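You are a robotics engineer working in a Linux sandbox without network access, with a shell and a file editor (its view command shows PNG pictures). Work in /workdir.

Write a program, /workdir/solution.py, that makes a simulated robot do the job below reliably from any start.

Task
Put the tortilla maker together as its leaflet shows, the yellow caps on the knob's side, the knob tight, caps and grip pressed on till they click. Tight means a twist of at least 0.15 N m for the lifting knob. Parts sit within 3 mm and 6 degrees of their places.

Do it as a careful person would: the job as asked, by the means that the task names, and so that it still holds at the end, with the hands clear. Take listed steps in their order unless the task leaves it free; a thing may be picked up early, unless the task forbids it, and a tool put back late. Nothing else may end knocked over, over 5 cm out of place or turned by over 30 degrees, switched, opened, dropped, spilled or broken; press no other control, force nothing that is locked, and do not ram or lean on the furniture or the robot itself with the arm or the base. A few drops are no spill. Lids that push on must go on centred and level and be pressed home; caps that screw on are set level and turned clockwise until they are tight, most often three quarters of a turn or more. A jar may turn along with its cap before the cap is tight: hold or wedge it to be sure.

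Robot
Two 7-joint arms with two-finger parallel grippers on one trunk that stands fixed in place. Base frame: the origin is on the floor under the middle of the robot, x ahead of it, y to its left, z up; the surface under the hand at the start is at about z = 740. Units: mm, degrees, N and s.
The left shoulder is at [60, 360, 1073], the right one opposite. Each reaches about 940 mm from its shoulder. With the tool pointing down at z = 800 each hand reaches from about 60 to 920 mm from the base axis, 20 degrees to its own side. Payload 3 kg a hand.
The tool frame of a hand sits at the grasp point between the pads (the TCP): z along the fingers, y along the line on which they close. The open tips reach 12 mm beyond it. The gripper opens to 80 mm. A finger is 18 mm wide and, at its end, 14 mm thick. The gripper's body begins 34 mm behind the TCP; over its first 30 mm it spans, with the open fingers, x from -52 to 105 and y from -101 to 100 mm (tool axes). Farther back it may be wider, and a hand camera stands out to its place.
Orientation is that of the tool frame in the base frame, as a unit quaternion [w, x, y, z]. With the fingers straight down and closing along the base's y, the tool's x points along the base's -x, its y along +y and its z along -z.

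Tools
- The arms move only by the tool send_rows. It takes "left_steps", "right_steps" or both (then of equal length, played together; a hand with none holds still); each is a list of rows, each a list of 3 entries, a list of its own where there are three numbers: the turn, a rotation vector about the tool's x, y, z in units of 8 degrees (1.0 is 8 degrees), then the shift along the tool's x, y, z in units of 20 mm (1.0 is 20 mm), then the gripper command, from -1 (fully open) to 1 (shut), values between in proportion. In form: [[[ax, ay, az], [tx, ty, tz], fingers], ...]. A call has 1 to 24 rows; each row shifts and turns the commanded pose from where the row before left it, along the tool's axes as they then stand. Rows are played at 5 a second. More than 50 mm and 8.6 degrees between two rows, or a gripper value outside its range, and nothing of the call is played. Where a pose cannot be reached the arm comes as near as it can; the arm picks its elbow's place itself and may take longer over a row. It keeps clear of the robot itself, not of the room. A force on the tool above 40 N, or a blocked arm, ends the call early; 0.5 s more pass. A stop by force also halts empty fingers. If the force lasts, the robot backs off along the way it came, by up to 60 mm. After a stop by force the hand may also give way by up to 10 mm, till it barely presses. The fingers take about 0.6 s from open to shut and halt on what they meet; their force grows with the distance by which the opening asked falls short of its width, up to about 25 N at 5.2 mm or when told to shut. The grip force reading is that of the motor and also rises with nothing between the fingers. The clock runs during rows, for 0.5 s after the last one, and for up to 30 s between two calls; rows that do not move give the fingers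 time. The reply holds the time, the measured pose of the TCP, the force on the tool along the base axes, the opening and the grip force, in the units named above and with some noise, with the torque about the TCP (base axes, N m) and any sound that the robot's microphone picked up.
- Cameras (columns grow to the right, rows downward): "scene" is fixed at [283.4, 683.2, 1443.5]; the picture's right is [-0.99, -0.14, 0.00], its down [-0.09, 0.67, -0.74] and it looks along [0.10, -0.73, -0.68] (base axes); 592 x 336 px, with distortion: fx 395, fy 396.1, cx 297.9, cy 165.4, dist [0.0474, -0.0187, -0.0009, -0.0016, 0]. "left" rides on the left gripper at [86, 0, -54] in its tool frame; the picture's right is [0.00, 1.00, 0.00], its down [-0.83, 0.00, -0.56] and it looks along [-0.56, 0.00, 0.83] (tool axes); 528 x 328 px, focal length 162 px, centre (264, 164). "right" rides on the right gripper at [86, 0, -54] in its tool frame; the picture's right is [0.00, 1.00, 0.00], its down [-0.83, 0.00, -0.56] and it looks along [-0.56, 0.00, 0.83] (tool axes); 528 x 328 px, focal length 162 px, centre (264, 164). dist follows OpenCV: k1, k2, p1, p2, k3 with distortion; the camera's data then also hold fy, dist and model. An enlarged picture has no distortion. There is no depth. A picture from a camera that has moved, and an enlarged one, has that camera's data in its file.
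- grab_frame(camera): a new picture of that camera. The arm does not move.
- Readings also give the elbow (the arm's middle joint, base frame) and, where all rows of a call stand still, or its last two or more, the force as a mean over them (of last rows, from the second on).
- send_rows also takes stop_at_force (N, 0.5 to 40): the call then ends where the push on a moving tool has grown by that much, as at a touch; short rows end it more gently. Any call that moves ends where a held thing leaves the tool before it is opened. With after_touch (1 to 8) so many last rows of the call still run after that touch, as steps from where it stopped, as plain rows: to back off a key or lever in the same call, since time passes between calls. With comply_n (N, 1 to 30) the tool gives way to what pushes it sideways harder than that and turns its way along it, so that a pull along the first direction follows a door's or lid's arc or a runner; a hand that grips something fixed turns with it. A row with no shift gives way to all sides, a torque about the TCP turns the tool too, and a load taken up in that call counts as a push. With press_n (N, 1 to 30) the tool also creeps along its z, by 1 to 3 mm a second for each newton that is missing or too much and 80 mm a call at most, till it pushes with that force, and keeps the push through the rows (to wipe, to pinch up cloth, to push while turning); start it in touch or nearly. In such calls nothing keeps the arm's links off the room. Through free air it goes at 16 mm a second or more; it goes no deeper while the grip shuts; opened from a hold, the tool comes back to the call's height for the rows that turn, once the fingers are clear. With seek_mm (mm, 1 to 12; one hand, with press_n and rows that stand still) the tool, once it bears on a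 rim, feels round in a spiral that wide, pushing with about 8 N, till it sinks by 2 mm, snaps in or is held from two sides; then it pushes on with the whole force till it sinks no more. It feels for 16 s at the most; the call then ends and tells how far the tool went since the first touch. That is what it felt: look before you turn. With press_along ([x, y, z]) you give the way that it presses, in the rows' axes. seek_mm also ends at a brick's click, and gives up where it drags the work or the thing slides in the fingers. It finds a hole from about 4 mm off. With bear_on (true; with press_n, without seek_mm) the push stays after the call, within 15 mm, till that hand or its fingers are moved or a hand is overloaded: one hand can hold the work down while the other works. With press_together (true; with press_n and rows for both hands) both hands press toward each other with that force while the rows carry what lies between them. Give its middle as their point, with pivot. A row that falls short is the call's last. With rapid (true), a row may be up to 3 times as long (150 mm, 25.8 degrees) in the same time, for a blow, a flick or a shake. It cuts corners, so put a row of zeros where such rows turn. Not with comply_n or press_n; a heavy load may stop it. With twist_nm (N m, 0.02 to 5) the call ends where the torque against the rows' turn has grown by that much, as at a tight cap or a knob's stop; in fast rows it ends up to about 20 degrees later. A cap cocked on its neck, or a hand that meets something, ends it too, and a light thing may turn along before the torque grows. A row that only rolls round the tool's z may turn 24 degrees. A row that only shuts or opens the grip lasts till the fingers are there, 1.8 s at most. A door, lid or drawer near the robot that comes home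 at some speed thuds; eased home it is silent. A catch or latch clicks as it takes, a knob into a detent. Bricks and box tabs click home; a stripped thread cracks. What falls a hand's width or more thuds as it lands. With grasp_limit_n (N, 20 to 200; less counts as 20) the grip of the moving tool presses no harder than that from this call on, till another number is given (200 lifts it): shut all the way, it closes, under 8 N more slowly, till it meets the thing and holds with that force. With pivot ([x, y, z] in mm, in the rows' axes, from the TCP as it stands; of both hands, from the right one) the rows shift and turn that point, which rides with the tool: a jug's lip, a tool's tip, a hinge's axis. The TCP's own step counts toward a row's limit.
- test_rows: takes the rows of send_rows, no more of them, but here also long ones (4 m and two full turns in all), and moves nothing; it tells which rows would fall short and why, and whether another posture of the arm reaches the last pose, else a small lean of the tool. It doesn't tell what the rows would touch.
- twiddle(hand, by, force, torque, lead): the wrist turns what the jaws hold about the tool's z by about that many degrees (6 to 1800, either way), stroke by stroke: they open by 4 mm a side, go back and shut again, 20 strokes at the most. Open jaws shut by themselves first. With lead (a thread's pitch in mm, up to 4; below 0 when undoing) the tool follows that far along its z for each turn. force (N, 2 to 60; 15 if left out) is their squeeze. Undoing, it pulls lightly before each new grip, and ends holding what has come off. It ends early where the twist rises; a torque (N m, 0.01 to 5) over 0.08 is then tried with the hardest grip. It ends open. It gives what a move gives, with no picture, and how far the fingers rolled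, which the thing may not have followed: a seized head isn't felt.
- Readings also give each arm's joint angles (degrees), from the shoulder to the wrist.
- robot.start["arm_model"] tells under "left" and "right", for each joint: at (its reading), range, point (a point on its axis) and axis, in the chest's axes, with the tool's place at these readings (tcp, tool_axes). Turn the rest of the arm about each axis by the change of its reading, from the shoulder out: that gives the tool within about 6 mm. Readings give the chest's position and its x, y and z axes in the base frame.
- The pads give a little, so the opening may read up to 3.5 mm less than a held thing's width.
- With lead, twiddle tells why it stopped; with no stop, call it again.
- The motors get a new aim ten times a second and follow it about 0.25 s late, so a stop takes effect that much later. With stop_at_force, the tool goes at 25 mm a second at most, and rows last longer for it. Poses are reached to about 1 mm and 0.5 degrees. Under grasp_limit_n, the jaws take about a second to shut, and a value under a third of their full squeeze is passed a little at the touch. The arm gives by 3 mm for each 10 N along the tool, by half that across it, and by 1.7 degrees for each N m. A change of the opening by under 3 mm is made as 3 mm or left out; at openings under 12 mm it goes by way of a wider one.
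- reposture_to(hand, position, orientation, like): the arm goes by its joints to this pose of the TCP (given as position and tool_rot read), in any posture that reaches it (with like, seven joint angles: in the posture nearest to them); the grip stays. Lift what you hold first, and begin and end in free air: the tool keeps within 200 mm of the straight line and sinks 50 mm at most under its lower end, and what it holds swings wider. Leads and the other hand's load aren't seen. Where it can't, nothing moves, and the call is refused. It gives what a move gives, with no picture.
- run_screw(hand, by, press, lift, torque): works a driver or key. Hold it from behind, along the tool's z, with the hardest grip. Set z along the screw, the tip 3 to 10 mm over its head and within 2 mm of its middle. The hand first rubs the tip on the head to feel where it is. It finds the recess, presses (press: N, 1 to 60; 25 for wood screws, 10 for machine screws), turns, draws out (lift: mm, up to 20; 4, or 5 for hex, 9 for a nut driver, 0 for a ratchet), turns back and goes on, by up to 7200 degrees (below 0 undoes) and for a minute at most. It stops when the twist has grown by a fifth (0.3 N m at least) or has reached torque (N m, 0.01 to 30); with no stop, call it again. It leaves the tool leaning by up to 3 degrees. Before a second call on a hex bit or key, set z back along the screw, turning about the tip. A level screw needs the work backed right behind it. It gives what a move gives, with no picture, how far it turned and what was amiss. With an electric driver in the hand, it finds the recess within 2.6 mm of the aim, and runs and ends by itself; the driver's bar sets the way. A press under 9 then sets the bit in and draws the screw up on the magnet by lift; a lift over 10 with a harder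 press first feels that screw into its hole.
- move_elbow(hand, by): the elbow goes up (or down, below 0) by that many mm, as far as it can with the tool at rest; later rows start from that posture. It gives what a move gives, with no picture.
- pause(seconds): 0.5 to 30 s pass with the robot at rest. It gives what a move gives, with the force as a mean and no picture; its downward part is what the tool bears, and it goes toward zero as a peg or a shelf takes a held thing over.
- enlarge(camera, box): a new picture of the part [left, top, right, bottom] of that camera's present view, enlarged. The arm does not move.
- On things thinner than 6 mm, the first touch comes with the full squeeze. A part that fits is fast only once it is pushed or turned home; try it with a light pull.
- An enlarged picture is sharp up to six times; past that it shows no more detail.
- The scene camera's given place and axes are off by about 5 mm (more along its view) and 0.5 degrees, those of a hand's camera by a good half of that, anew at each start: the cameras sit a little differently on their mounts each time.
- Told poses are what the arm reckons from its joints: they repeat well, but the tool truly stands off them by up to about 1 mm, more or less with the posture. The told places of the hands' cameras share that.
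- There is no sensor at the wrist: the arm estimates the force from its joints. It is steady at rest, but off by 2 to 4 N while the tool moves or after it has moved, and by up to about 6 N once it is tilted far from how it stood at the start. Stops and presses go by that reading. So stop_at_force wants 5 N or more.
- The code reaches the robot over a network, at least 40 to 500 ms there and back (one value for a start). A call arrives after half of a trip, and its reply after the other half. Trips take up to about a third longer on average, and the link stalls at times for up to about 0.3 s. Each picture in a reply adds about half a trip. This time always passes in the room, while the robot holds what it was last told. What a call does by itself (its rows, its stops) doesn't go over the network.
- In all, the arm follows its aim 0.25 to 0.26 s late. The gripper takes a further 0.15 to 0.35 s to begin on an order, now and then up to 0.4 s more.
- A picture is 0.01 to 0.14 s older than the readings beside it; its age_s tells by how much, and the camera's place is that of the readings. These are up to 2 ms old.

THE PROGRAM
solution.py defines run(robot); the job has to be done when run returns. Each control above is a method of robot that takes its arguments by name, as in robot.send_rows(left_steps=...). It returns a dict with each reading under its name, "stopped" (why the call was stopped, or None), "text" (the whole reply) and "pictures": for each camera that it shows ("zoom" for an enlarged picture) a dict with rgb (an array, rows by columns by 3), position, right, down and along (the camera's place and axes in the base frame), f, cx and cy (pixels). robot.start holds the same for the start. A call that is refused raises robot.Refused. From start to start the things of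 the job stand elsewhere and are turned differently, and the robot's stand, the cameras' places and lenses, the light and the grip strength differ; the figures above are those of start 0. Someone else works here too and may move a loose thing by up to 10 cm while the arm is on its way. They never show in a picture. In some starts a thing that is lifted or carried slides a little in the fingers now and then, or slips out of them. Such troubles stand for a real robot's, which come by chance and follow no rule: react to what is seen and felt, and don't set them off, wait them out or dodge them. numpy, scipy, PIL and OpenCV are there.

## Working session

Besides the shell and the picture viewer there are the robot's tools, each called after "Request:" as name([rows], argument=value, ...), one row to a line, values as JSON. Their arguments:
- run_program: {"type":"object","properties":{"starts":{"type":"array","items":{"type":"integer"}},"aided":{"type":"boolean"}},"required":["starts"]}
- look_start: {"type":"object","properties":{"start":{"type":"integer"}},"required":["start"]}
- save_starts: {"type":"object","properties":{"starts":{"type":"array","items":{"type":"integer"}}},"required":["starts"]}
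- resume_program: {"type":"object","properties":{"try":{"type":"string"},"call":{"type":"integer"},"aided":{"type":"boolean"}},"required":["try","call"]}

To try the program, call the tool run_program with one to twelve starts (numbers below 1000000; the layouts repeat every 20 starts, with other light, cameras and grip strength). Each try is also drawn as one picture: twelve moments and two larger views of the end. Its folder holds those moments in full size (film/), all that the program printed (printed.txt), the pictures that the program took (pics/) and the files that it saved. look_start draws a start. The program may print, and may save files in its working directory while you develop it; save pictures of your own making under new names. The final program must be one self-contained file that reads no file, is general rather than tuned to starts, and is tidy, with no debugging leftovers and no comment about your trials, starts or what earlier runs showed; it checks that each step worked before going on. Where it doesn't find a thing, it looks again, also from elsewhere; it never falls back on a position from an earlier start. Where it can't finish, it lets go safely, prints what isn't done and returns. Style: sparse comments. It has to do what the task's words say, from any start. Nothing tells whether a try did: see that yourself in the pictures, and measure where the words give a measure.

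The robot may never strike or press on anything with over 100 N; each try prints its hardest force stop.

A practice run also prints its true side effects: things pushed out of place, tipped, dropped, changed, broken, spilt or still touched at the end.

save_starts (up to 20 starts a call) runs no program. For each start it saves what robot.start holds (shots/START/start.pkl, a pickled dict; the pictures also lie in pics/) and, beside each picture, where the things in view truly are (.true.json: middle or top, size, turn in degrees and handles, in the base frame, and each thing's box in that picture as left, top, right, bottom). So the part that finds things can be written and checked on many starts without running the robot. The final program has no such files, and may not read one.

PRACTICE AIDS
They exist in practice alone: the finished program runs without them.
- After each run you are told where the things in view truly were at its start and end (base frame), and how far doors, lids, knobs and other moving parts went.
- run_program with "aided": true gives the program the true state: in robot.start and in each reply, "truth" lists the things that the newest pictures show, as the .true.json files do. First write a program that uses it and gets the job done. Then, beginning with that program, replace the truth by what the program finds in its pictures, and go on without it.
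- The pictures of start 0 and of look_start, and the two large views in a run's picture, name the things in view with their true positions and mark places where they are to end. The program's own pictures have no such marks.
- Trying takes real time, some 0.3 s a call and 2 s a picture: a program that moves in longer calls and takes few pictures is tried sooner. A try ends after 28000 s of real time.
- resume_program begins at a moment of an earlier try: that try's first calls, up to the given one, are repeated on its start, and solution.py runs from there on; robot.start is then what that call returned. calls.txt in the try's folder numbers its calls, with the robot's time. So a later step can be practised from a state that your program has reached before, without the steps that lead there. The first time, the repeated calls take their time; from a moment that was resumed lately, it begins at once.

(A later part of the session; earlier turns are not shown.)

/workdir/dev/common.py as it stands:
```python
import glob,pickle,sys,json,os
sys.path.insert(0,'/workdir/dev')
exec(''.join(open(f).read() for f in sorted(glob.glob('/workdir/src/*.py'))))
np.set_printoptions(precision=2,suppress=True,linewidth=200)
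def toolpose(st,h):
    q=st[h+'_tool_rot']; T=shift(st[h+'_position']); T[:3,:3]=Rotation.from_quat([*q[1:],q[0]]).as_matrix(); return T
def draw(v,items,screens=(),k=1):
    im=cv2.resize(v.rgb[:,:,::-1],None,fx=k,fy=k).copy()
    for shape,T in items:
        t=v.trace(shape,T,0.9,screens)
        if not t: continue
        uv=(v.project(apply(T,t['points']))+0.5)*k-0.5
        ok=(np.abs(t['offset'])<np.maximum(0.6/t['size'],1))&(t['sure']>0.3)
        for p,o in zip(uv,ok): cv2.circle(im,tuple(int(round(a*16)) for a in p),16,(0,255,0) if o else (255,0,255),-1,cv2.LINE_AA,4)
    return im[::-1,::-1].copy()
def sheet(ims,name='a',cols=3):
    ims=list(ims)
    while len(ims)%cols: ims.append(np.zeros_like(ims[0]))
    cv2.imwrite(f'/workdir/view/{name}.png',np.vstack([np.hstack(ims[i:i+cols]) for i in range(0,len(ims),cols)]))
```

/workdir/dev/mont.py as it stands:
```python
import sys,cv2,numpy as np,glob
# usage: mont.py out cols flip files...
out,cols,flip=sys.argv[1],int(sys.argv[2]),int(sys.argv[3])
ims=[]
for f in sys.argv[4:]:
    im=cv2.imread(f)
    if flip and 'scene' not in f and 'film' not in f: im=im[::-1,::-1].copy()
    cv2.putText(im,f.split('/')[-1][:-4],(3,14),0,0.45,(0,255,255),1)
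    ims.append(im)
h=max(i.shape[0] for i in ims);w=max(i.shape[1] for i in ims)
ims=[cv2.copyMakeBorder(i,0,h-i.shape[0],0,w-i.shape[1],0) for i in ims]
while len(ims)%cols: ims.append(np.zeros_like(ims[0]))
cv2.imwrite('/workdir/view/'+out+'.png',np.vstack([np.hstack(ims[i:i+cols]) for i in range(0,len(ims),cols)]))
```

Request:
run_program(starts=[40,41,42,44,45,46,47,48,49,52])

```text
start 40: the program ran to its end; ended at 1282 s after 969 calls; force stops 0; side effects: none; picture: runs/035_start40/film.png
truly, at the start (base frame, mm): tortilla maker base middle [455.0, -65.0, 752.0], turned -90.0 degrees; press liner middle [485.0, -307.0, 751.0], turned 86.0 degrees; short press post middle [302.0, 307.0, 773.0], turned 173.0 degrees; short press post middle [275.0, -84.0, 773.0], turned 129.0 degrees; tall press post middle [257.0, 96.0, 785.0], turned -10.0 degrees; tall press post middle [672.0, 70.0, 785.0], turned -20.0 degrees; pressing plate middle [496.0, 143.0, 762.0], turned -90.0 degrees; press lever middle [542.0, 279.0, 751.0], turned -100.0 degrees; hinge pin middle [283.0, -242.0, 755.0], turned -4.0 degrees; hinge pin middle [323.0, -245.0, 755.0], turned -4.0 degrees; lifting knob middle [332.0, -429.0, 754.0], turned 81.0 degrees; pin cap middle [274.0, -332.0, 755.0], turned -5.0 degrees; pin cap middle [314.0, -335.0, 755.0], turned -5.0 degrees; lever grip middle [361.0, -287.0, 759.0], turned -5.0 degrees; tortilla maker leaflet middle [804.0, -41.0, 873.0], turned -91.0 degrees; pin rest middle [322.0, -284.0, 747.0], turned -95.0 degrees
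truly, at the end (base frame, mm): tortilla maker base middle [453.0, -70.0, 752.0], turned -91.0 degrees; press liner middle [454.0, -84.0, 771.0], turned -91.0 degrees; short press post middle [556.0, -97.0, 781.0], turned 89.0 degrees; short press post middle [556.0, -45.0, 781.0], turned 90.0 degrees; tall press post middle [350.0, -95.0, 793.0], turned -91.0 degrees; tall press post middle [350.0, -43.0, 793.0], turned -90.0 degrees; pressing plate middle [469.0, -70.0, 786.0], turned -91.0 degrees; press lever middle [468.0, -69.0, 820.0], turned -90.0 degrees; hinge pin middle [556.0, -67.0, 796.0], turned 0.0 degrees; hinge pin middle [350.0, -66.0, 820.0], turned 180.0 degrees; lifting knob middle [402.0, -124.0, 798.0], turned 165.0 degrees; pin cap middle [556.0, -116.0, 796.0], turned 0.0 degrees; pin cap middle [350.0, -115.0, 820.0], turned 0.0 degrees; lever grip middle [607.0, -70.0, 820.0], turned -90.0 degrees

start 41: the program ran to its end; ended at 761 s after 475 calls; force stops 0; side effects: none; picture: runs/035_start41/film.png
truly, at the start (base frame, mm): tortilla maker base middle [703.0, -71.0, 752.0], turned -97.0 degrees; press liner middle [879.0, -352.0, 751.0], turned -105.0 degrees; short press post middle [523.0, -80.0, 773.0], turned 35.0 degrees; short press post middle [472.0, 45.0, 773.0], turned 105.0 degrees; tall press post middle [619.0, 296.0, 785.0], turned 85.0 degrees; tall press post middle [702.0, 348.0, 785.0], turned -140.0 degrees; pressing plate middle [712.0, 155.0, 762.0], turned -91.0 degrees; press lever middle [797.0, 273.0, 751.0], turned -90.0 degrees; hinge pin middle [555.0, -251.0, 755.0], turned -31.0 degrees; hinge pin middle [589.0, -272.0, 755.0], turned -31.0 degrees; lifting knob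 middle [546.0, -482.0, 754.0], turned -113.0 degrees; pin cap middle [506.0, -327.0, 755.0], turned -32.0 degrees; pin cap middle [540.0, -349.0, 755.0], turned -32.0 degrees; lever grip middle [604.0, -327.0, 759.0], turned -32.0 degrees; pin rest middle [570.0, -306.0, 747.0], turned -122.0 degrees; post holder middle [530.0, 147.0, 750.0], turned -90.0 degrees
truly, at the end (base frame, mm): tortilla maker base middle [636.0, -71.0, 752.0], turned -98.0 degrees; press liner middle [635.0, -85.0, 771.0], turned -98.0 degrees; short press post middle [734.0, -111.0, 781.0], turned -98.0 degrees; short press post middle [742.0, -59.0, 781.0], turned -98.0 degrees; tall press post middle [530.0, -82.0, 793.0], turned -98.0 degrees; tall press post middle [537.0, -30.0, 793.0], turned -98.0 degrees; pressing plate middle [646.0, -72.0, 815.0], turned -98.0 degrees; press lever middle [797.0, 273.0, 751.0], turned -90.0 degrees; hinge pin middle [555.0, -251.0, 755.0], turned -31.0 degrees; hinge pin middle [589.0, -272.0, 755.0], turned -31.0 degrees; lifting knob middle [546.0, -482.0, 754.0], turned -113.0 degrees; pin cap middle [506.0, -327.0, 755.0], turned -32.0 degrees; pin cap middle [540.0, -349.0, 755.0], turned -32.0 degrees; lever grip middle [604.0, -327.0, 759.0], turned -32.0 degrees
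291 the plate is not in its place
382 the plate is not in its place
472 the plate is not in its place
Stopped, because the plate is not in its place. Not done: the plate, the plate's pin, the knob, straightening the plate, the lever, the lever's pin, the first cap, the second cap, the grip, straightening the lever.

start 42: the program ran to its end; ended at 211 s after 223 calls; force stops 0; side effects: none; picture: runs/035_start42/film.png
truly, at the start (base frame, mm): tortilla maker base middle [665.0, -51.0, 752.0], turned -90.0 degrees; press liner middle [768.0, -261.0, 751.0], turned -85.0 degrees; short press post middle [483.0, 287.0, 773.0], turned 69.0 degrees; short press post middle [447.0, 193.0, 773.0], turned 173.0 degrees; tall press post middle [850.0, 9.0, 785.0], turned -162.0 degrees; tall press post middle [481.0, -119.0, 785.0], turned -23.0 degrees; pressing plate middle [736.0, 155.0, 762.0], turned -97.0 degrees; press lever middle [712.0, 310.0, 751.0], turned -93.0 degrees; hinge pin middle [518.0, -257.0, 755.0], turned -2.0 degrees; hinge pin middle [558.0, -259.0, 755.0], turned -2.0 degrees; lifting knob middle [529.0, -454.0, 754.0], turned 6.0 degrees; pin cap middle [513.0, -347.0, 755.0], turned -3.0 degrees; pin cap middle [553.0, -349.0, 755.0], turned -3.0 degrees; lever grip middle [598.0, -299.0, 759.0], turned -2.0 degrees; pin rest middle [558.0, -297.0, 747.0], turned -93.0 degrees; post holder middle [530.0, 147.0, 750.0], turned -90.0 degrees
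truly, at the end (base frame, mm): tortilla maker base middle [665.0, -51.0, 752.0], turned -90.0 degrees; press liner middle [812.0, -313.0, 751.0], turned -85.0 degrees; short press post middle [483.0, 287.0, 773.0], turned 69.0 degrees; short press post middle [447.0, 193.0, 773.0], turned 173.0 degrees; tall press post middle [850.0, 9.0, 785.0], turned -162.0 degrees; tall press post middle [481.0, -119.0, 785.0], turned -23.0 degrees; pressing plate middle [736.0, 155.0, 762.0], turned -97.0 degrees; press lever middle [712.0, 310.0, 751.0], turned -93.0 degrees; hinge pin middle [518.0, -257.0, 755.0], turned -2.0 degrees; hinge pin middle [558.0, -259.0, 755.0], turned -2.0 degrees; lifting knob middle [529.0, -454.0, 754.0], turned 6.0 degrees; pin cap middle [513.0, -347.0, 755.0], turned -3.0 degrees; pin cap middle [553.0, -349.0, 755.0], turned -3.0 degrees; lever grip middle [598.0, -299.0, 759.0], turned -2.0 degrees
101 the liner is not where it was
158 the liner lies differently
218 the fingers missed the liner
Stopped, because the fingers missed the liner. Not done: the liner, the first short post, drawing the base into reach, the second short post, the first tall post, the second tall post, drawing the base into reach, the plate, the plate's pin, the knob, straightening the plate, the lever, the lever's pin, the first cap, the second cap, the grip, straightening the lever.

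start 44: the program ran to its end; ended at 1272 s after 919 calls; force stops 0; side effects: none; picture: runs/035_start44/film.png
truly, at the start (base frame, mm): tortilla maker base middle [537.0, -55.0, 752.0], turned -91.0 degrees; press liner middle [606.0, -281.0, 751.0], turned 0.0 degrees; short press post middle [377.0, -66.0, 773.0], turned 67.0 degrees; short press post middle [341.0, 308.0, 773.0], turned 114.0 degrees; tall press post middle [364.0, -18.0, 785.0], turned 12.0 degrees; tall press post middle [609.0, 403.0, 785.0], turned -69.0 degrees; pressing plate middle [540.0, 142.0, 762.0], turned -94.0 degrees; press lever middle [614.0, 280.0, 751.0], turned -82.0 degrees; hinge pin middle [382.0, -294.0, 755.0], turned -13.0 degrees; hinge pin middle [421.0, -304.0, 755.0], turned -13.0 degrees; lifting knob middle [614.0, -420.0, 754.0], turned 85.0 degrees; pin cap middle [359.0, -382.0, 755.0], turned -14.0 degrees; pin cap middle [398.0, -392.0, 755.0], turned -14.0 degrees; lever grip middle [452.0, -351.0, 759.0], turned -14.0 degrees; pin rest middle [413.0, -342.0, 747.0], turned -104.0 degrees; red tape gun middle [505.0, 517.0, 769.0], turned 5.0 degrees
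truly, at the end (base frame, mm): tortilla maker base middle [537.0, -56.0, 752.0], turned -90.0 degrees; press liner middle [537.0, -70.0, 771.0], turned -90.0 degrees; short press post middle [641.0, -31.0, 781.0], turned 90.0 degrees; short press post middle [640.0, -83.0, 781.0], turned 90.0 degrees; tall press post middle [435.0, -82.0, 793.0], turned 90.0 degrees; tall press post middle [435.0, -30.0, 793.0], turned -90.0 degrees; pressing plate middle [554.0, -57.0, 786.0], turned -91.0 degrees; press lever middle [553.0, -56.0, 820.0], turned -90.0 degrees; hinge pin middle [641.0, -54.0, 796.0], turned 0.0 degrees; hinge pin middle [434.0, -53.0, 820.0], turned 0.0 degrees; lifting knob middle [487.0, -111.0, 798.0], turned -64.0 degrees; pin cap middle [434.0, -102.0, 820.0], turned 0.0 degrees; pin cap middle [641.0, -103.0, 796.0], turned 0.0 degrees; lever grip middle [693.0, -57.0, 820.0], turned 90.0 degrees
373 something has been moved

start 45: the program ran to its end; ended at 743 s after 522 calls; force stops 0; side effects: none; picture: runs/035_start45/film.png
truly, at the start (base frame, mm): tortilla maker base middle [727.0, -55.0, 752.0], turned 90.0 degrees; press liner middle [755.0, -259.0, 751.0], turned 153.0 degrees; short press post middle [602.0, 132.0, 755.0], turned -98.0 degrees; short press post middle [484.0, -81.0, 773.0], turned -72.0 degrees; tall press post middle [537.0, -82.0, 785.0], turned -28.0 degrees; tall press post middle [621.0, 284.0, 785.0], turned 9.0 degrees; pressing plate middle [744.0, 137.0, 762.0], turned -87.0 degrees; press lever middle [796.0, 298.0, 751.0], turned -83.0 degrees; hinge pin middle [492.0, -253.0, 755.0], turned 12.0 degrees; hinge pin middle [531.0, -245.0, 755.0], turned 12.0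 degrees; lifting knob middle [668.0, -405.0, 754.0], turned 125.0 degrees; pin cap middle [509.0, -342.0, 755.0], turned 12.0 degrees; pin cap middle [548.0, -334.0, 755.0], turned 12.0 degrees; lever grip middle [579.0, -274.0, 759.0], turned 12.0 degrees; pin rest middle [541.0, -282.0, 747.0], turned -78.0 degrees; post holder middle [523.0, 129.0, 750.0], turned -104.0 degrees
truly, at the end (base frame, mm): tortilla maker base middle [689.0, -53.0, 752.0], turned 91.0 degrees; press liner middle [689.0, -39.0, 771.0], turned 91.0 degrees; short press post middle [613.0, 186.0, 755.0], turned 164.0 degrees; short press post middle [585.0, -30.0, 781.0], turned 90.0 degrees; tall press post middle [537.0, -82.0, 785.0], turned -28.0 degrees; tall press post middle [621.0, 284.0, 785.0], turned 9.0 degrees; pressing plate middle [744.0, 137.0, 762.0], turned -87.0 degrees; press lever middle [796.0, 298.0, 751.0], turned -83.0 degrees; hinge pin middle [492.0, -253.0, 755.0], turned 12.0 degrees; hinge pin middle [531.0, -245.0, 755.0], turned 12.0 degrees; lifting knob middle [668.0, -405.0, 754.0], turned 125.0 degrees; pin cap middle [509.0, -342.0, 755.0], turned 12.0 degrees; pin cap middle [548.0, -334.0, 755.0], turned 12.0 degrees; lever grip middle [579.0, -274.0, 759.0], turned 12.0 degrees
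95 the liner is not where it was
153 the liner lies differently
337 the short post slipped out of the fingers
465 the short post slipped out of the fingers
520 no way to bring the short post to its place
Stopped, because no way to bring the short post to its place. Not done: the second short post, the first tall post, the second tall post, drawing the base into reach, the plate, the plate's pin, the knob, straightening the plate, the lever, the lever's pin, the first cap, the second cap, the grip, straightening the lever.

start 46: the program ran to its end; ended at 261 s after 245 calls; force stops 0; side effects: none; picture: runs/035_start46/film.png
truly, at the start (base frame, mm): tortilla maker base middle [509.0, -61.0, 752.0], turned 89.0 degrees; press liner middle [643.0, -317.0, 751.0], turned -93.0 degrees; short press post middle [429.0, 328.0, 773.0], turned -139.0 degrees; short press post middle [500.0, 248.0, 755.0], turned 94.0 degrees; tall press post middle [374.0, 133.0, 785.0], turned -174.0 degrees; tall press post middle [630.0, 349.0, 785.0], turned -38.0 degrees; pressing plate middle [622.0, 139.0, 762.0], turned -101.0 degrees; press lever middle [608.0, 280.0, 751.0], turned -86.0 degrees; hinge pin middle [410.0, -298.0, 755.0], turned -3.0 degrees; hinge pin middle [450.0, -300.0, 755.0], turned -3.0 degrees; lifting knob middle [721.0, -453.0, 754.0], turned 81.0 degrees; pin cap middle [404.0, -388.0, 755.0], turned -4.0 degrees; pin cap middle [444.0, -391.0, 755.0], turned -4.0 degrees; lever grip middle [489.0, -341.0, 759.0], turned -3.0 degrees; post holder middle [430.0, 147.0, 750.0], turned -90.0 degrees; pin rest middle [450.0, -339.0, 747.0], turned -93.0 degrees
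truly, at the end (base frame, mm): tortilla maker base middle [509.0, -61.0, 752.0], turned 89.0 degrees; press liner middle [508.0, -75.0, 773.0], turned -91.0 degrees; short press post middle [429.0, 328.0, 773.0], turned -139.0 degrees; short press post middle [500.0, 248.0, 755.0], turned 94.0 degrees; tall press post middle [374.0, 133.0, 785.0], turned -174.0 degrees; tall press post middle [630.0, 349.0, 785.0], turned -38.0 degrees; pressing plate middle [622.0, 139.0, 762.0], turned -101.0 degrees; press lever middle [608.0, 280.0, 751.0], turned -86.0 degrees; hinge pin middle [410.0, -298.0, 755.0], turned -3.0 degrees; hinge pin middle [450.0, -300.0, 755.0], turned -3.0 degrees; lifting knob middle [721.0, -453.0, 754.0], turned 81.0 degrees; pin cap middle [404.0, -388.0, 755.0], turned -4.0 degrees; pin cap middle [444.0, -391.0, 755.0], turned -4.0 degrees; lever grip middle [489.0, -341.0, 759.0], turned -3.0 degrees
128 the liner is not in its place
185 the liner lies differently
242 the liner lies differently
Stopped, because the liner lies differently. Not done: the liner, the first short post, drawing the base into reach, the second short post, the first tall post, the second tall post, drawing the base into reach, the plate, the plate's pin, the knob, straightening the plate, the lever, the lever's pin, the first cap, the second cap, the grip, straightening the lever.

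start 47: the program ran to its end; ended at 216 s after 221 calls; force stops 0; side effects: none; picture: runs/035_start47/film.png
truly, at the start (base frame, mm): tortilla maker base middle [654.0, -82.0, 752.0], turned -83.0 degrees; press liner middle [735.0, -284.0, 751.0], turned -90.0 degrees; short press post middle [476.0, -142.0, 773.0], turned 66.0 degrees; short press post middle [617.0, 384.0, 773.0], turned 31.0 degrees; tall press post middle [450.0, 287.0, 785.0], turned 23.0 degrees; tall press post middle [451.0, 72.0, 785.0], turned 145.0 degrees; pressing plate middle [708.0, 144.0, 762.0], turned 177.0 degrees; press lever middle [747.0, 294.0, 751.0], turned -94.0 degrees; hinge pin middle [498.0, -306.0, 755.0], turned 17.0 degrees; hinge pin middle [536.0, -294.0, 755.0], turned 17.0 degrees; lifting knob middle [802.0, -403.0, 754.0], turned 39.0 degrees; pin cap middle [523.0, -393.0, 755.0], turned 17.0 degrees; pin cap middle [561.0, -381.0, 755.0], turned 17.0 degrees; lever grip middle [587.0, -319.0, 759.0], turned 17.0 degrees; pin rest middle [549.0, -330.0, 747.0], turned -73.0 degrees; post holder middle [530.0, 147.0, 750.0], turned -90.0 degrees
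truly, at the end (base frame, mm): tortilla maker base middle [654.0, -82.0, 752.0], turned -83.0 degrees; press liner middle [735.0, -284.0, 751.0], turned -90.0 degrees; short press post middle [476.0, -142.0, 773.0], turned 66.0 degrees; short press post middle [617.0, 384.0, 773.0], turned 31.0 degrees; tall press post middle [450.0, 287.0, 785.0], turned 23.0 degrees; tall press post middle [451.0, 72.0, 785.0], turned 145.0 degrees; pressing plate middle [708.0, 144.0, 762.0], turned 177.0 degrees; press lever middle [747.0, 294.0, 751.0], turned -94.0 degrees; hinge pin middle [498.0, -306.0, 755.0], turned 17.0 degrees; hinge pin middle [536.0, -294.0, 755.0], turned 17.0 degrees; lifting knob middle [802.0, -403.0, 754.0], turned 39.0 degrees; pin cap middle [523.0, -393.0, 755.0], turned 17.0 degrees; pin cap middle [561.0, -381.0, 755.0], turned 17.0 degrees; lever grip middle [587.0, -319.0, 759.0], turned 17.0 degrees
98 the liner lies differently
158 the fingers missed the liner
218 the liner lies differently
Stopped, because the liner lies differently. Not done: the liner, the first short post, drawing the base into reach, the second short post, the first tall post, the second tall post, drawing the base into reach, the plate, the plate's pin, the knob, straightening the plate, the lever, the lever's pin, the first cap, the second cap, the grip, straightening the lever.

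start 48: the program ran to its end; ended at 383 s after 326 calls; force stops 0; side effects: none; picture: runs/035_start48/film.png
truly, at the start (base frame, mm): tortilla maker base middle [746.0, -76.0, 752.0], turned -89.0 degrees; press liner middle [813.0, -342.0, 751.0], turned -90.0 degrees; short press post middle [560.0, -176.0, 773.0], turned 171.0 degrees; short press post middle [822.0, 328.0, 773.0], turned -142.0 degrees; tall press post middle [596.0, 301.0, 785.0], turned -58.0 degrees; tall press post middle [684.0, 141.0, 758.0], turned 3.0 degrees; pressing plate middle [832.0, 118.0, 762.0], turned -87.0 degrees; press lever middle [851.0, 273.0, 751.0], turned -91.0 degrees; hinge pin middle [624.0, -313.0, 755.0], turned 1.0 degrees; hinge pin middle [664.0, -312.0, 755.0], turned 1.0 degrees; lifting knob middle [922.0, -359.0, 754.0], turned 117.0 degrees; pin cap middle [624.0, -403.0, 755.0], turned 1.0 degrees; pin cap middle [664.0, -403.0, 755.0], turned 1.0 degrees; lever grip middle [705.0, -350.0, 759.0], turned 1.0 degrees; post holder middle [612.0, 134.0, 750.0], turned -98.0 degrees; pin rest middle [666.0, -351.0, 747.0], turned -89.0 degrees
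truly, at the end (base frame, mm): tortilla maker base middle [657.0, -75.0, 752.0], turned -90.0 degrees; press liner middle [657.0, -90.0, 771.0], turned -90.0 degrees; short press post middle [760.0, -101.0, 781.0], turned -90.0 degrees; short press post middle [759.0, -49.0, 781.0], turned 90.0 degrees; tall press post middle [553.0, -50.0, 793.0], turned 91.0 degrees; tall press post middle [683.0, 136.0, 758.0], turned 3.0 degrees; pressing plate middle [832.0, 118.0, 762.0], turned -87.0 degrees; press lever middle [851.0, 273.0, 751.0], turned -91.0 degrees; hinge pin middle [624.0, -313.0, 755.0], turned 1.0 degrees; hinge pin middle [664.0, -312.0, 755.0], turned 1.0 degrees; lifting knob middle [922.0, -359.0, 754.0], turned 117.0 degrees; pin cap middle [624.0, -403.0, 755.0], turned 1.0 degrees; pin cap middle [664.0, -403.0, 755.0], turned 1.0 degrees; lever grip middle [705.0, -350.0, 759.0], turned 1.0 degrees
219 no way to bring the tall post to its place
272 no way to bring the tall post to its place
324 no way to bring the tall post to its place
Stopped, because no way to bring the tall post to its place. Not done: the second tall post, drawing the base into reach, the plate, the plate's pin, the knob, straightening the plate, the lever, the lever's pin, the first cap, the second cap, the grip, straightening the lever.

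start 49: the program ran to its end; ended at 917 s after 811 calls; force stops 0; side effects: none; picture: runs/035_start49/film.png
truly, at the start (base frame, mm): tortilla maker base middle [751.0, -105.0, 752.0], turned -90.0 degrees; press liner middle [786.0, -290.0, 751.0], turned -175.0 degrees; short press post middle [534.0, -165.0, 773.0], turned -10.0 degrees; short press post middle [590.0, -132.0, 773.0], turned 142.0 degrees; tall press post middle [528.0, 38.0, 785.0], turned 155.0 degrees; tall press post middle [647.0, 328.0, 785.0], turned -77.0 degrees; pressing plate middle [764.0, 117.0, 762.0], turned -93.0 degrees; press lever middle [751.0, 235.0, 751.0], turned -89.0 degrees; hinge pin middle [539.0, -319.0, 755.0], turned 13.0 degrees; hinge pin middle [578.0, -310.0, 755.0], turned 13.0 degrees; lifting knob middle [833.0, -429.0, 754.0], turned 74.0 degrees; pin cap middle [558.0, -407.0, 755.0], turned 12.0 degrees; pin cap middle [597.0, -399.0, 755.0], turned 12.0 degrees; lever grip middle [627.0, -339.0, 759.0], turned 13.0 degrees; post holder middle [580.0, 97.0, 750.0], turned -90.0 degrees; pin rest middle [588.0, -347.0, 747.0], turned -78.0 degrees
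truly, at the end (base frame, mm): tortilla maker base middle [635.0, -110.0, 752.0], turned -92.0 degrees; press liner middle [636.0, -124.0, 771.0], turned -92.0 degrees; short press post middle [739.0, -87.0, 781.0], turned 88.0 degrees; short press post middle [737.0, -139.0, 781.0], turned -92.0 degrees; tall press post middle [531.0, -134.0, 793.0], turned 88.0 degrees; tall press post middle [533.0, -81.0, 793.0], turned -92.0 degrees; pressing plate middle [650.0, -111.0, 786.0], turned -92.0 degrees; press lever middle [650.0, -112.0, 820.0], turned -92.0 degrees; hinge pin middle [738.0, -111.0, 796.0], turned -2.0 degrees; hinge pin middle [532.0, -105.0, 820.0], turned 178.0 degrees; lifting knob middle [583.0, -164.0, 798.0], turned 106.0 degrees; pin cap middle [530.0, -154.0, 820.0], turned -2.0 degrees; pin cap middle [736.0, -160.0, 796.0], turned -2.0 degrees; lever grip middle [790.0, -116.0, 820.0], turned 88.0 degrees

start 52: the program ran to its end; ended at 1254 s after 961 calls; force stops 0; side effects: none; picture: runs/035_start52/film.png
truly, at the start (base frame, mm): tortilla maker base middle [714.0, -121.0, 752.0], turned -101.0 degrees; press liner middle [733.0, -350.0, 751.0], turned -68.0 degrees; short press post middle [526.0, -25.0, 773.0], turned -130.0 degrees; short press post middle [659.0, 305.0, 773.0], turned -150.0 degrees; tall press post middle [595.0, 26.0, 785.0], turned 140.0 degrees; tall press post middle [512.0, 264.0, 755.0], turned 1.0 degrees; pressing plate middle [762.0, 123.0, 762.0], turned -92.0 degrees; press lever middle [748.0, 237.0, 751.0], turned -90.0 degrees; hinge pin middle [516.0, -313.0, 755.0], turned 0.0 degrees; hinge pin middle [556.0, -313.0, 755.0], turned 0.0 degrees; lifting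 knob middle [891.0, -438.0, 754.0], turned 46.0 degrees; pin cap middle [514.0, -403.0, 755.0], turned -1.0 degrees; pin cap middle [554.0, -404.0, 755.0], turned -1.0 degrees; lever grip middle [597.0, -352.0, 759.0], turned -1.0 degrees; pin rest middle [558.0, -352.0, 747.0], turned -91.0 degrees; post holder middle [535.0, 104.0, 750.0], turned -87.0 degrees
truly, at the end (base frame, mm): tortilla maker base middle [633.0, -121.0, 752.0], turned -103.0 degrees; press liner middle [631.0, -134.0, 771.0], turned -103.0 degrees; short press post middle [728.0, -169.0, 781.0], turned -103.0 degrees; short press post middle [740.0, -118.0, 781.0], turned 77.0 degrees; tall press post middle [527.0, -123.0, 793.0], turned 77.0 degrees; tall press post middle [539.0, -73.0, 793.0], turned 77.0 degrees; pressing plate middle [648.0, -125.0, 786.0], turned -103.0 degrees; press lever middle [649.0, -124.0, 820.0], turned -103.0 degrees; hinge pin middle [734.0, -141.0, 796.0], turned -13.0 degrees; hinge pin middle [534.0, -95.0, 820.0], turned -13.0 degrees; lifting knob middle [572.0, -164.0, 798.0], turned 88.0 degrees; pin cap middle [523.0, -142.0, 820.0], turned -13.0 degrees; pin cap middle [724.0, -188.0, 796.0], turned -13.0 degrees; lever grip middle [785.0, -155.0, 820.0], turned 77.0 degrees
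439 the knob lies differently
```

```bash
cd /workdir && for s in 42 45 46 47; do echo == $s; grep -E "liner" runs/035_start$s/log.txt | grep -v '^  ' | cut -c1-170 | head -14; done; python3 dev/mont.py out 3 0 $(ls runs/035_start47/fit_*liner.jpg | head -4) $(ls runs/035_start42/fit_*liner.jpg | head -8)
```

```text
== 42
[96 86s r103] found ['liner'] liner [ 768.66 -261.8   751.  ] 0.85
[96 86s r151] take liner right [ 768.66 -261.8   750.5 ] 2.98 [-127.28  127.28    0.  ]
[101 114s r168]    weak fit fit_0101_001_liner 0.00
[101 114s r169]    weak fit fit_0101_002_liner 0.03
[101 114s r169]    weak fit fit_0101_003_liner 0.02
[101 114s r169]    weak fit fit_0101_004_liner 0.01
[101 114s r169] FAILED Failed('the liner is not where it was') 
[154 151s r226] found ['liner'] liner [ 813.3  -313.53  751.16] 0.86
[154 151s r227] take liner right [ 813.3  -313.53  750.5 ] 2.98 [-127.28  127.28    0.  ]
[158 159s r235]    weak fit fit_0158_005_liner 0.41
[158 159s r235]    weak fit fit_0158_006_liner 0.53
[158 159s r235]    weak fit fit_0158_007_liner 0.44
[158 159s r235]    weak fit fit_0158_008_liner 0.56
[158 159s r235] FAILED Failed('the liner lies differently') 
== 45
[90 117s r128] found ['liner'] liner [ 755.31 -258.6   751.  ] 0.88
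[90 117s r219] take liner right [ 755.31 -258.6   750.5 ] 2.94 [127.28 127.28  -0.  ]
[95 148s r239]    weak fit fit_0095_001_liner 0.09
[95 148s r239]    weak fit fit_0095_002_liner 0.01
[95 148s r239]    weak fit fit_0095_003_liner 0.05
[95 148s r239]    weak fit fit_0095_004_liner 0.01
[95 148s r239] FAILED Failed('the liner is not where it was') 
[148 204s r302] found ['liner'] liner [ 712.26 -321.91  750.23] 0.82
[148 204s r304] take liner right [ 712.26 -321.91  750.5 ] 3.71 [-180.    0.    0.]
[153 215s r314] FAILED Failed('the liner lies differently') 
[206 272s r375] take liner right [ 706.37 -302.66  750.5 ] 2.99 [127.28 127.28  -0.  ]
[211 279s r382]    weak fit fit_0211_009_liner 0.46
[211 279s r382]    weak fit fit_0211_010_liner 0.49
[211 279s r382]    weak fit fit_0211_011_liner 0.39
== 46
[99 98s r121] found ['liner'] liner [ 643.39 -317.92  750.29] 0.82
[99 98s r192] take liner right [ 643.39 -317.92  750.5 ] 2.65 [-127.28  127.28    0.  ]
[104 125s r209]    weak fit fit_0104_001_liner 0.61
[104 125s r209]    weak fit fit_0104_002_liner 0.58
[104 125s r210]    weak fit fit_0104_003_liner 0.48
[104 125s r210]    weak fit fit_0104_004_liner 0.61
[115 138s r226] align liner daim [  0.65   0.34 -15.7 ] 0.17 hold [ 0.41 94.47 20.16] base [509.83 -61.3  738.88] [  0.05   0.08 -90.94]
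[119 140s r230] align liner daim [-0.03 -0.12 -0.07] 0.16 hold [ 0.36 94.49 20.21] base [509.61 -61.37 738.83] [  0.03   0.13 -90.82]
[128 152s r245] check liner 0.85 [-1.05  0.38  1.44] [ 0.09 -1.85  0.14]
[128 152s r245] FAILED Failed('the liner is not in its place') 
[181 197s r300] take liner right [509.82 -74.19 771.55] 2.67 [127.28 127.28  -0.  ]
[185 204s r307] FAILED Failed('the liner lies differently') 
[238 251s r361] take liner right [494.02 -60.57 771.1 ] 2.67 [127.28 127.28  -0.  ]
[242 256s r366] FAILED Failed('the liner lies differently') 
== 47
[93 83s r96] found ['liner'] liner [ 734.38 -284.16  749.91] 0.87
[93 83s r179] take liner right [ 734.38 -284.16  750.5 ] 2.66 [-127.28  127.28    0.  ]
[98 112s r197]    weak fit fit_0098_001_liner 0.39
[98 112s r197]    weak fit fit_0098_002_liner 0.61
[98 112s r198]    weak fit fit_0098_003_liner 0.54
[98 112s r198]    weak fit fit_0098_004_liner 0.64
[98 112s r198] FAILED Failed('the liner lies differently') 
[151 150s r247] take liner right [ 720.87 -270.85  750.5 ] 2.70 [127.28 127.28  -0.  ]
[155 155s r252]    weak fit fit_0155_005_liner 0.50
[155 155s r252]    weak fit fit_0155_006_liner 0.49
[155 155s r252]    weak fit fit_0155_007_liner 0.42
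[155 155s r252]    weak fit fit_0155_008_liner 0.47
[158 159s r255] FAILED Failed('the fingers missed the liner') 
[213 198s r308] found ['liner'] liner [ 734.29 -284.15  749.26] 0.82
```

View /workdir/view/out.png

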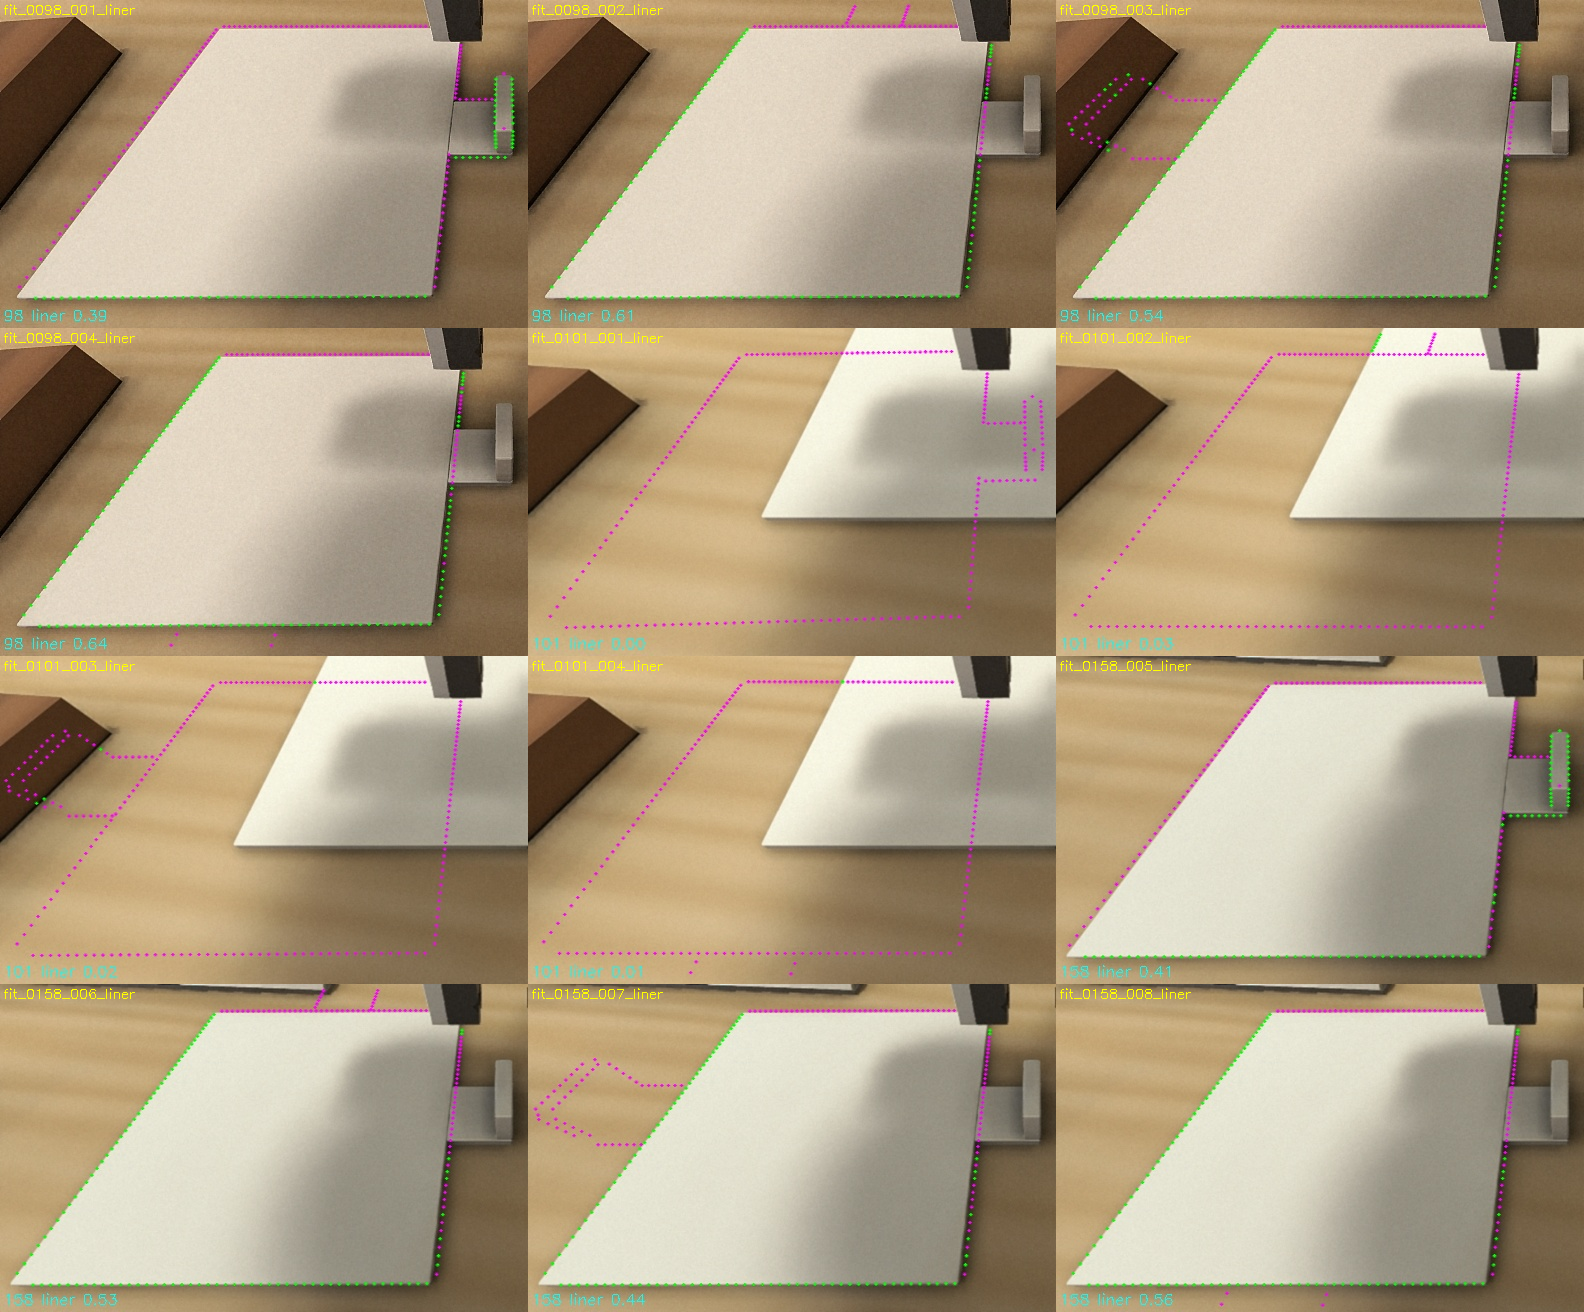

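```bash
cd /workdir && ls runs/035_start46/pics | sed -n '1,12p;70,110p' | tr '\n' ' '; cat runs/035_start46/pics/$(ls runs/035_start46/pics | grep json | sed -n 50p); grep -n -E "enlarge" runs/035_start46/calls.txt | sed -n '40,56p' | cut -c1-100; cat dev/dims.py; sed -n 1,75p src/b_shape.py
```

```text
000_left.json 000_left.png 000_right.json 000_right.png 000_scene.json 000_scene.png 002_zoom.json 002_zoom.png 003_zoom.json 003_zoom.png 004_zoom.json 004_zoom.png 055_zoom.png 056_zoom.json 056_zoom.png 057_zoom.json 057_zoom.png 061_zoom.json 061_zoom.png 062_zoom.json 062_zoom.png 063_zoom.json 063_zoom.png 064_zoom.json 064_zoom.png 068_zoom.json 068_zoom.png 069_zoom.json 069_zoom.png 070_zoom.json 070_zoom.png 071_zoom.json 071_zoom.png 076_zoom.json 076_zoom.png 080_zoom.json 080_zoom.png 083_zoom.json 083_zoom.png 087_zoom.json 087_zoom.png 090_zoom.json 090_zoom.png 094_zoom.json 094_zoom.png 099_zoom.json 099_zoom.png 102_zoom.json 102_zoom.png 106_zoom.json 106_zoom.png 109_zoom.json 109_zoom.png {"position": [469.4, -60.0, 1044.3], "right": [0.0016, 1.0, -0.0014], "down": [0.9702, -0.0012, 0.2422], "along": [0.2422, -0.0017, -0.9702], "f": 333.9, "cx": 259.9, "cy": 214.5, "age_s": 0.024}61:61 45.9 s enlarge
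62:62 46.2 s enlarge
63:63 46.5 s enlarge
67:67 56.2 s enlarge
70:70 61.2 s enlarge
73:73 64.6 s enlarge
76:76 67.7 s enlarge
79:79 70.9 s enlarge
82:82 74.1 s enlarge
86:86 82.1 s enlarge
89:89 85.6 s enlarge
92:92 88.8 s enlarge
95:95 91.9 s enlarge
98:98 95.1 s enlarge
103:103 124.9 s enlarge
104:104 125.2 s enlarge
110:110 132.1 s enlarge
from common import *
def dimfit(views,build,d0,T0,sig=(3,3,.3,0,0,3),ds=2.0,reaches=(3,2,1.5,1,.7,.5,.4)):
    d0=np.array(d0,float)+0.0013; z=np.zeros(6+len(d0)); sg=np.r_[sig,np.broadcast_to(ds,len(d0))]
    C=shift(T0[:3,3]); pose=lambda z:C@motion(z[:6])@inv(C)@T0
    for reach in reaches:
        s0=build(d0+z[6:]); TB=trace_all(views,s0,pose(z),reach)
        def res(v):
            s=build(d0+v[6:]); T=pose(v); o=[]
            for t in TB:
                e0=s0.edges[t['rows']];e=s.edges[t['rows']]
                p=e[:,:3]+unit(t['points']-e0[:,:3])*np.sign(e0[:,12:13])*e[:,12:13]
                o.append(np.sum((t['view'].project(apply(T,p))-t['found'])*t['normal'],1))
            return np.concatenate(o)
        z=robust_step(res,z,sg,TB)
    T=pose(z); s=build(d0+z[6:]); print(build.__name__,d0+z[6:],'pose',z[:6],'sup',round(support(views,s,T),2))
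    return s,T
# ---------------------------------------------------------------- shapes

class Shape:
    """A rigid body as convex solids plus the edges that a camera can see on it."""

    def __init__(self, step=3.0):
        self.step = step
        self.edges = np.zeros((0, 15))  # point, tangent, two face normals, radius, dark side, weight
        self.solids = []
        self.pieces = []
        self.skin = np.zeros((0, 3))

    def solid(self, planes, points):
        self.solids.append(planes)
        self.pieces.append(points)
        self.skin = np.vstack(self.pieces)
        self.lo, self.hi = self.skin.min(0), self.skin.max(0)
        self.middle = (self.lo + self.hi) / 2
        return self

    def add(self, points, tangents, n1, n2, radius=0.0, dark=0, weight=1.0):
        cols = [np.broadcast_to(a, points.shape) for a in (points, tangents, n1, n2, (radius, dark, weight))]
        self.edges = np.vstack([self.edges, np.hstack(cols)])
        return self

    def line(self, a, b, n1, n2, radius=0.0, dark=0, weight=1.0):
        a, b = np.array(a, float), np.array(b, float)
        count = max(1, round(np.linalg.norm(b - a) / self.step) - 1)
        points = a + np.outer((np.arange(count) + 1) / (count + 1), b - a)
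        return self.add(points, unit(b - a), n1, n2, radius, dark, weight)

    def block(self, lo, hi, spacing=9.0):
        lo, hi = np.minimum(lo, hi), np.maximum(lo, hi)
        axes = [np.linspace(a, b, int(np.ceil((b - a) / spacing)) + 1) for a, b in zip(lo, hi)]
        grid = np.stack(np.meshgrid(*axes), -1).reshape(-1, 3)
        return self.solid(np.c_[np.vstack([np.eye(3), -np.eye(3)]), np.r_[-hi, lo]],
                          grid[((grid == lo) | (grid == hi)).any(1)])

    def cage(self, lo, hi, radius=0.0, skip=()):
        """The edges of a block, but for those of the faces whose normals are in skip."""
        middle, half = np.add(lo, hi) / 2, np.subtract(hi, lo) / 2
        for k, s, t in itertools.product(range(3), (-1, 1), (-1, 1)):
            along, n1, n2 = np.eye(3)[k], s * np.eye(3)[k - 1], t * np.eye(3)[k - 2]
            if not any(max(n1 @ n, n2 @ n) > 0.5 for n in skip):
                c = middle + (n1 + n2) * (half - radius)
                self.line(c - along * half, c + along * half, n1, n2, radius)
        return self

    def box(self, lo, hi, radius=0.0, skip=()):
        return self.cage(lo, hi, radius, skip).block(lo, hi)

    def sheet(self, lo, hi, sides):
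        """A thin block, of whose two close edges on each side only the outer one counts."""
        middle, half = np.add(lo, hi) / 2, np.subtract(hi, lo) / 2
        for side, s in itertools.product(sides, (-1, 1)):
            c, along, facing = middle + (side + s * Z) * half, np.cross(Z, side) * half, 0.12 * Z - s * side
            self.line(c - along, c + along, facing, facing)
        return self.block(lo, hi)

    def recess(self, x0, y0, x1, y1, z, weight=1.0):
        corners = np.array([(x0, y0, z), (x1, y0, z), (x1, y1, z), (x0, y1, z)], float)
        for a, b in zip(corners, np.roll(corners, -1, 0)):
            self.line(a, b, Z, Z, dark=1, weight=weight)
        return self

    def circle(self, centre, normal, radius, hole=False, weight=1.0):
        count = max(16, round(2 * np.pi * radius / self.step))
        a = (np.arange(count) + 0.5) * 2 * np.pi / count
        u = np.roll(normal, 1)
        out = np.outer(np.cos(a), u) + np.outer(np.sin(a), np.cross(normal, u))
        return self.add(np.array(centre) + radius * out, np.cross(normal, out), normal,
                        normal if hole else out, dark=int(hole), weight=weight)

    def rod(self, foot, axis, length, radius, rims=(True, True)):
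        foot = np.array(foot, float)
```

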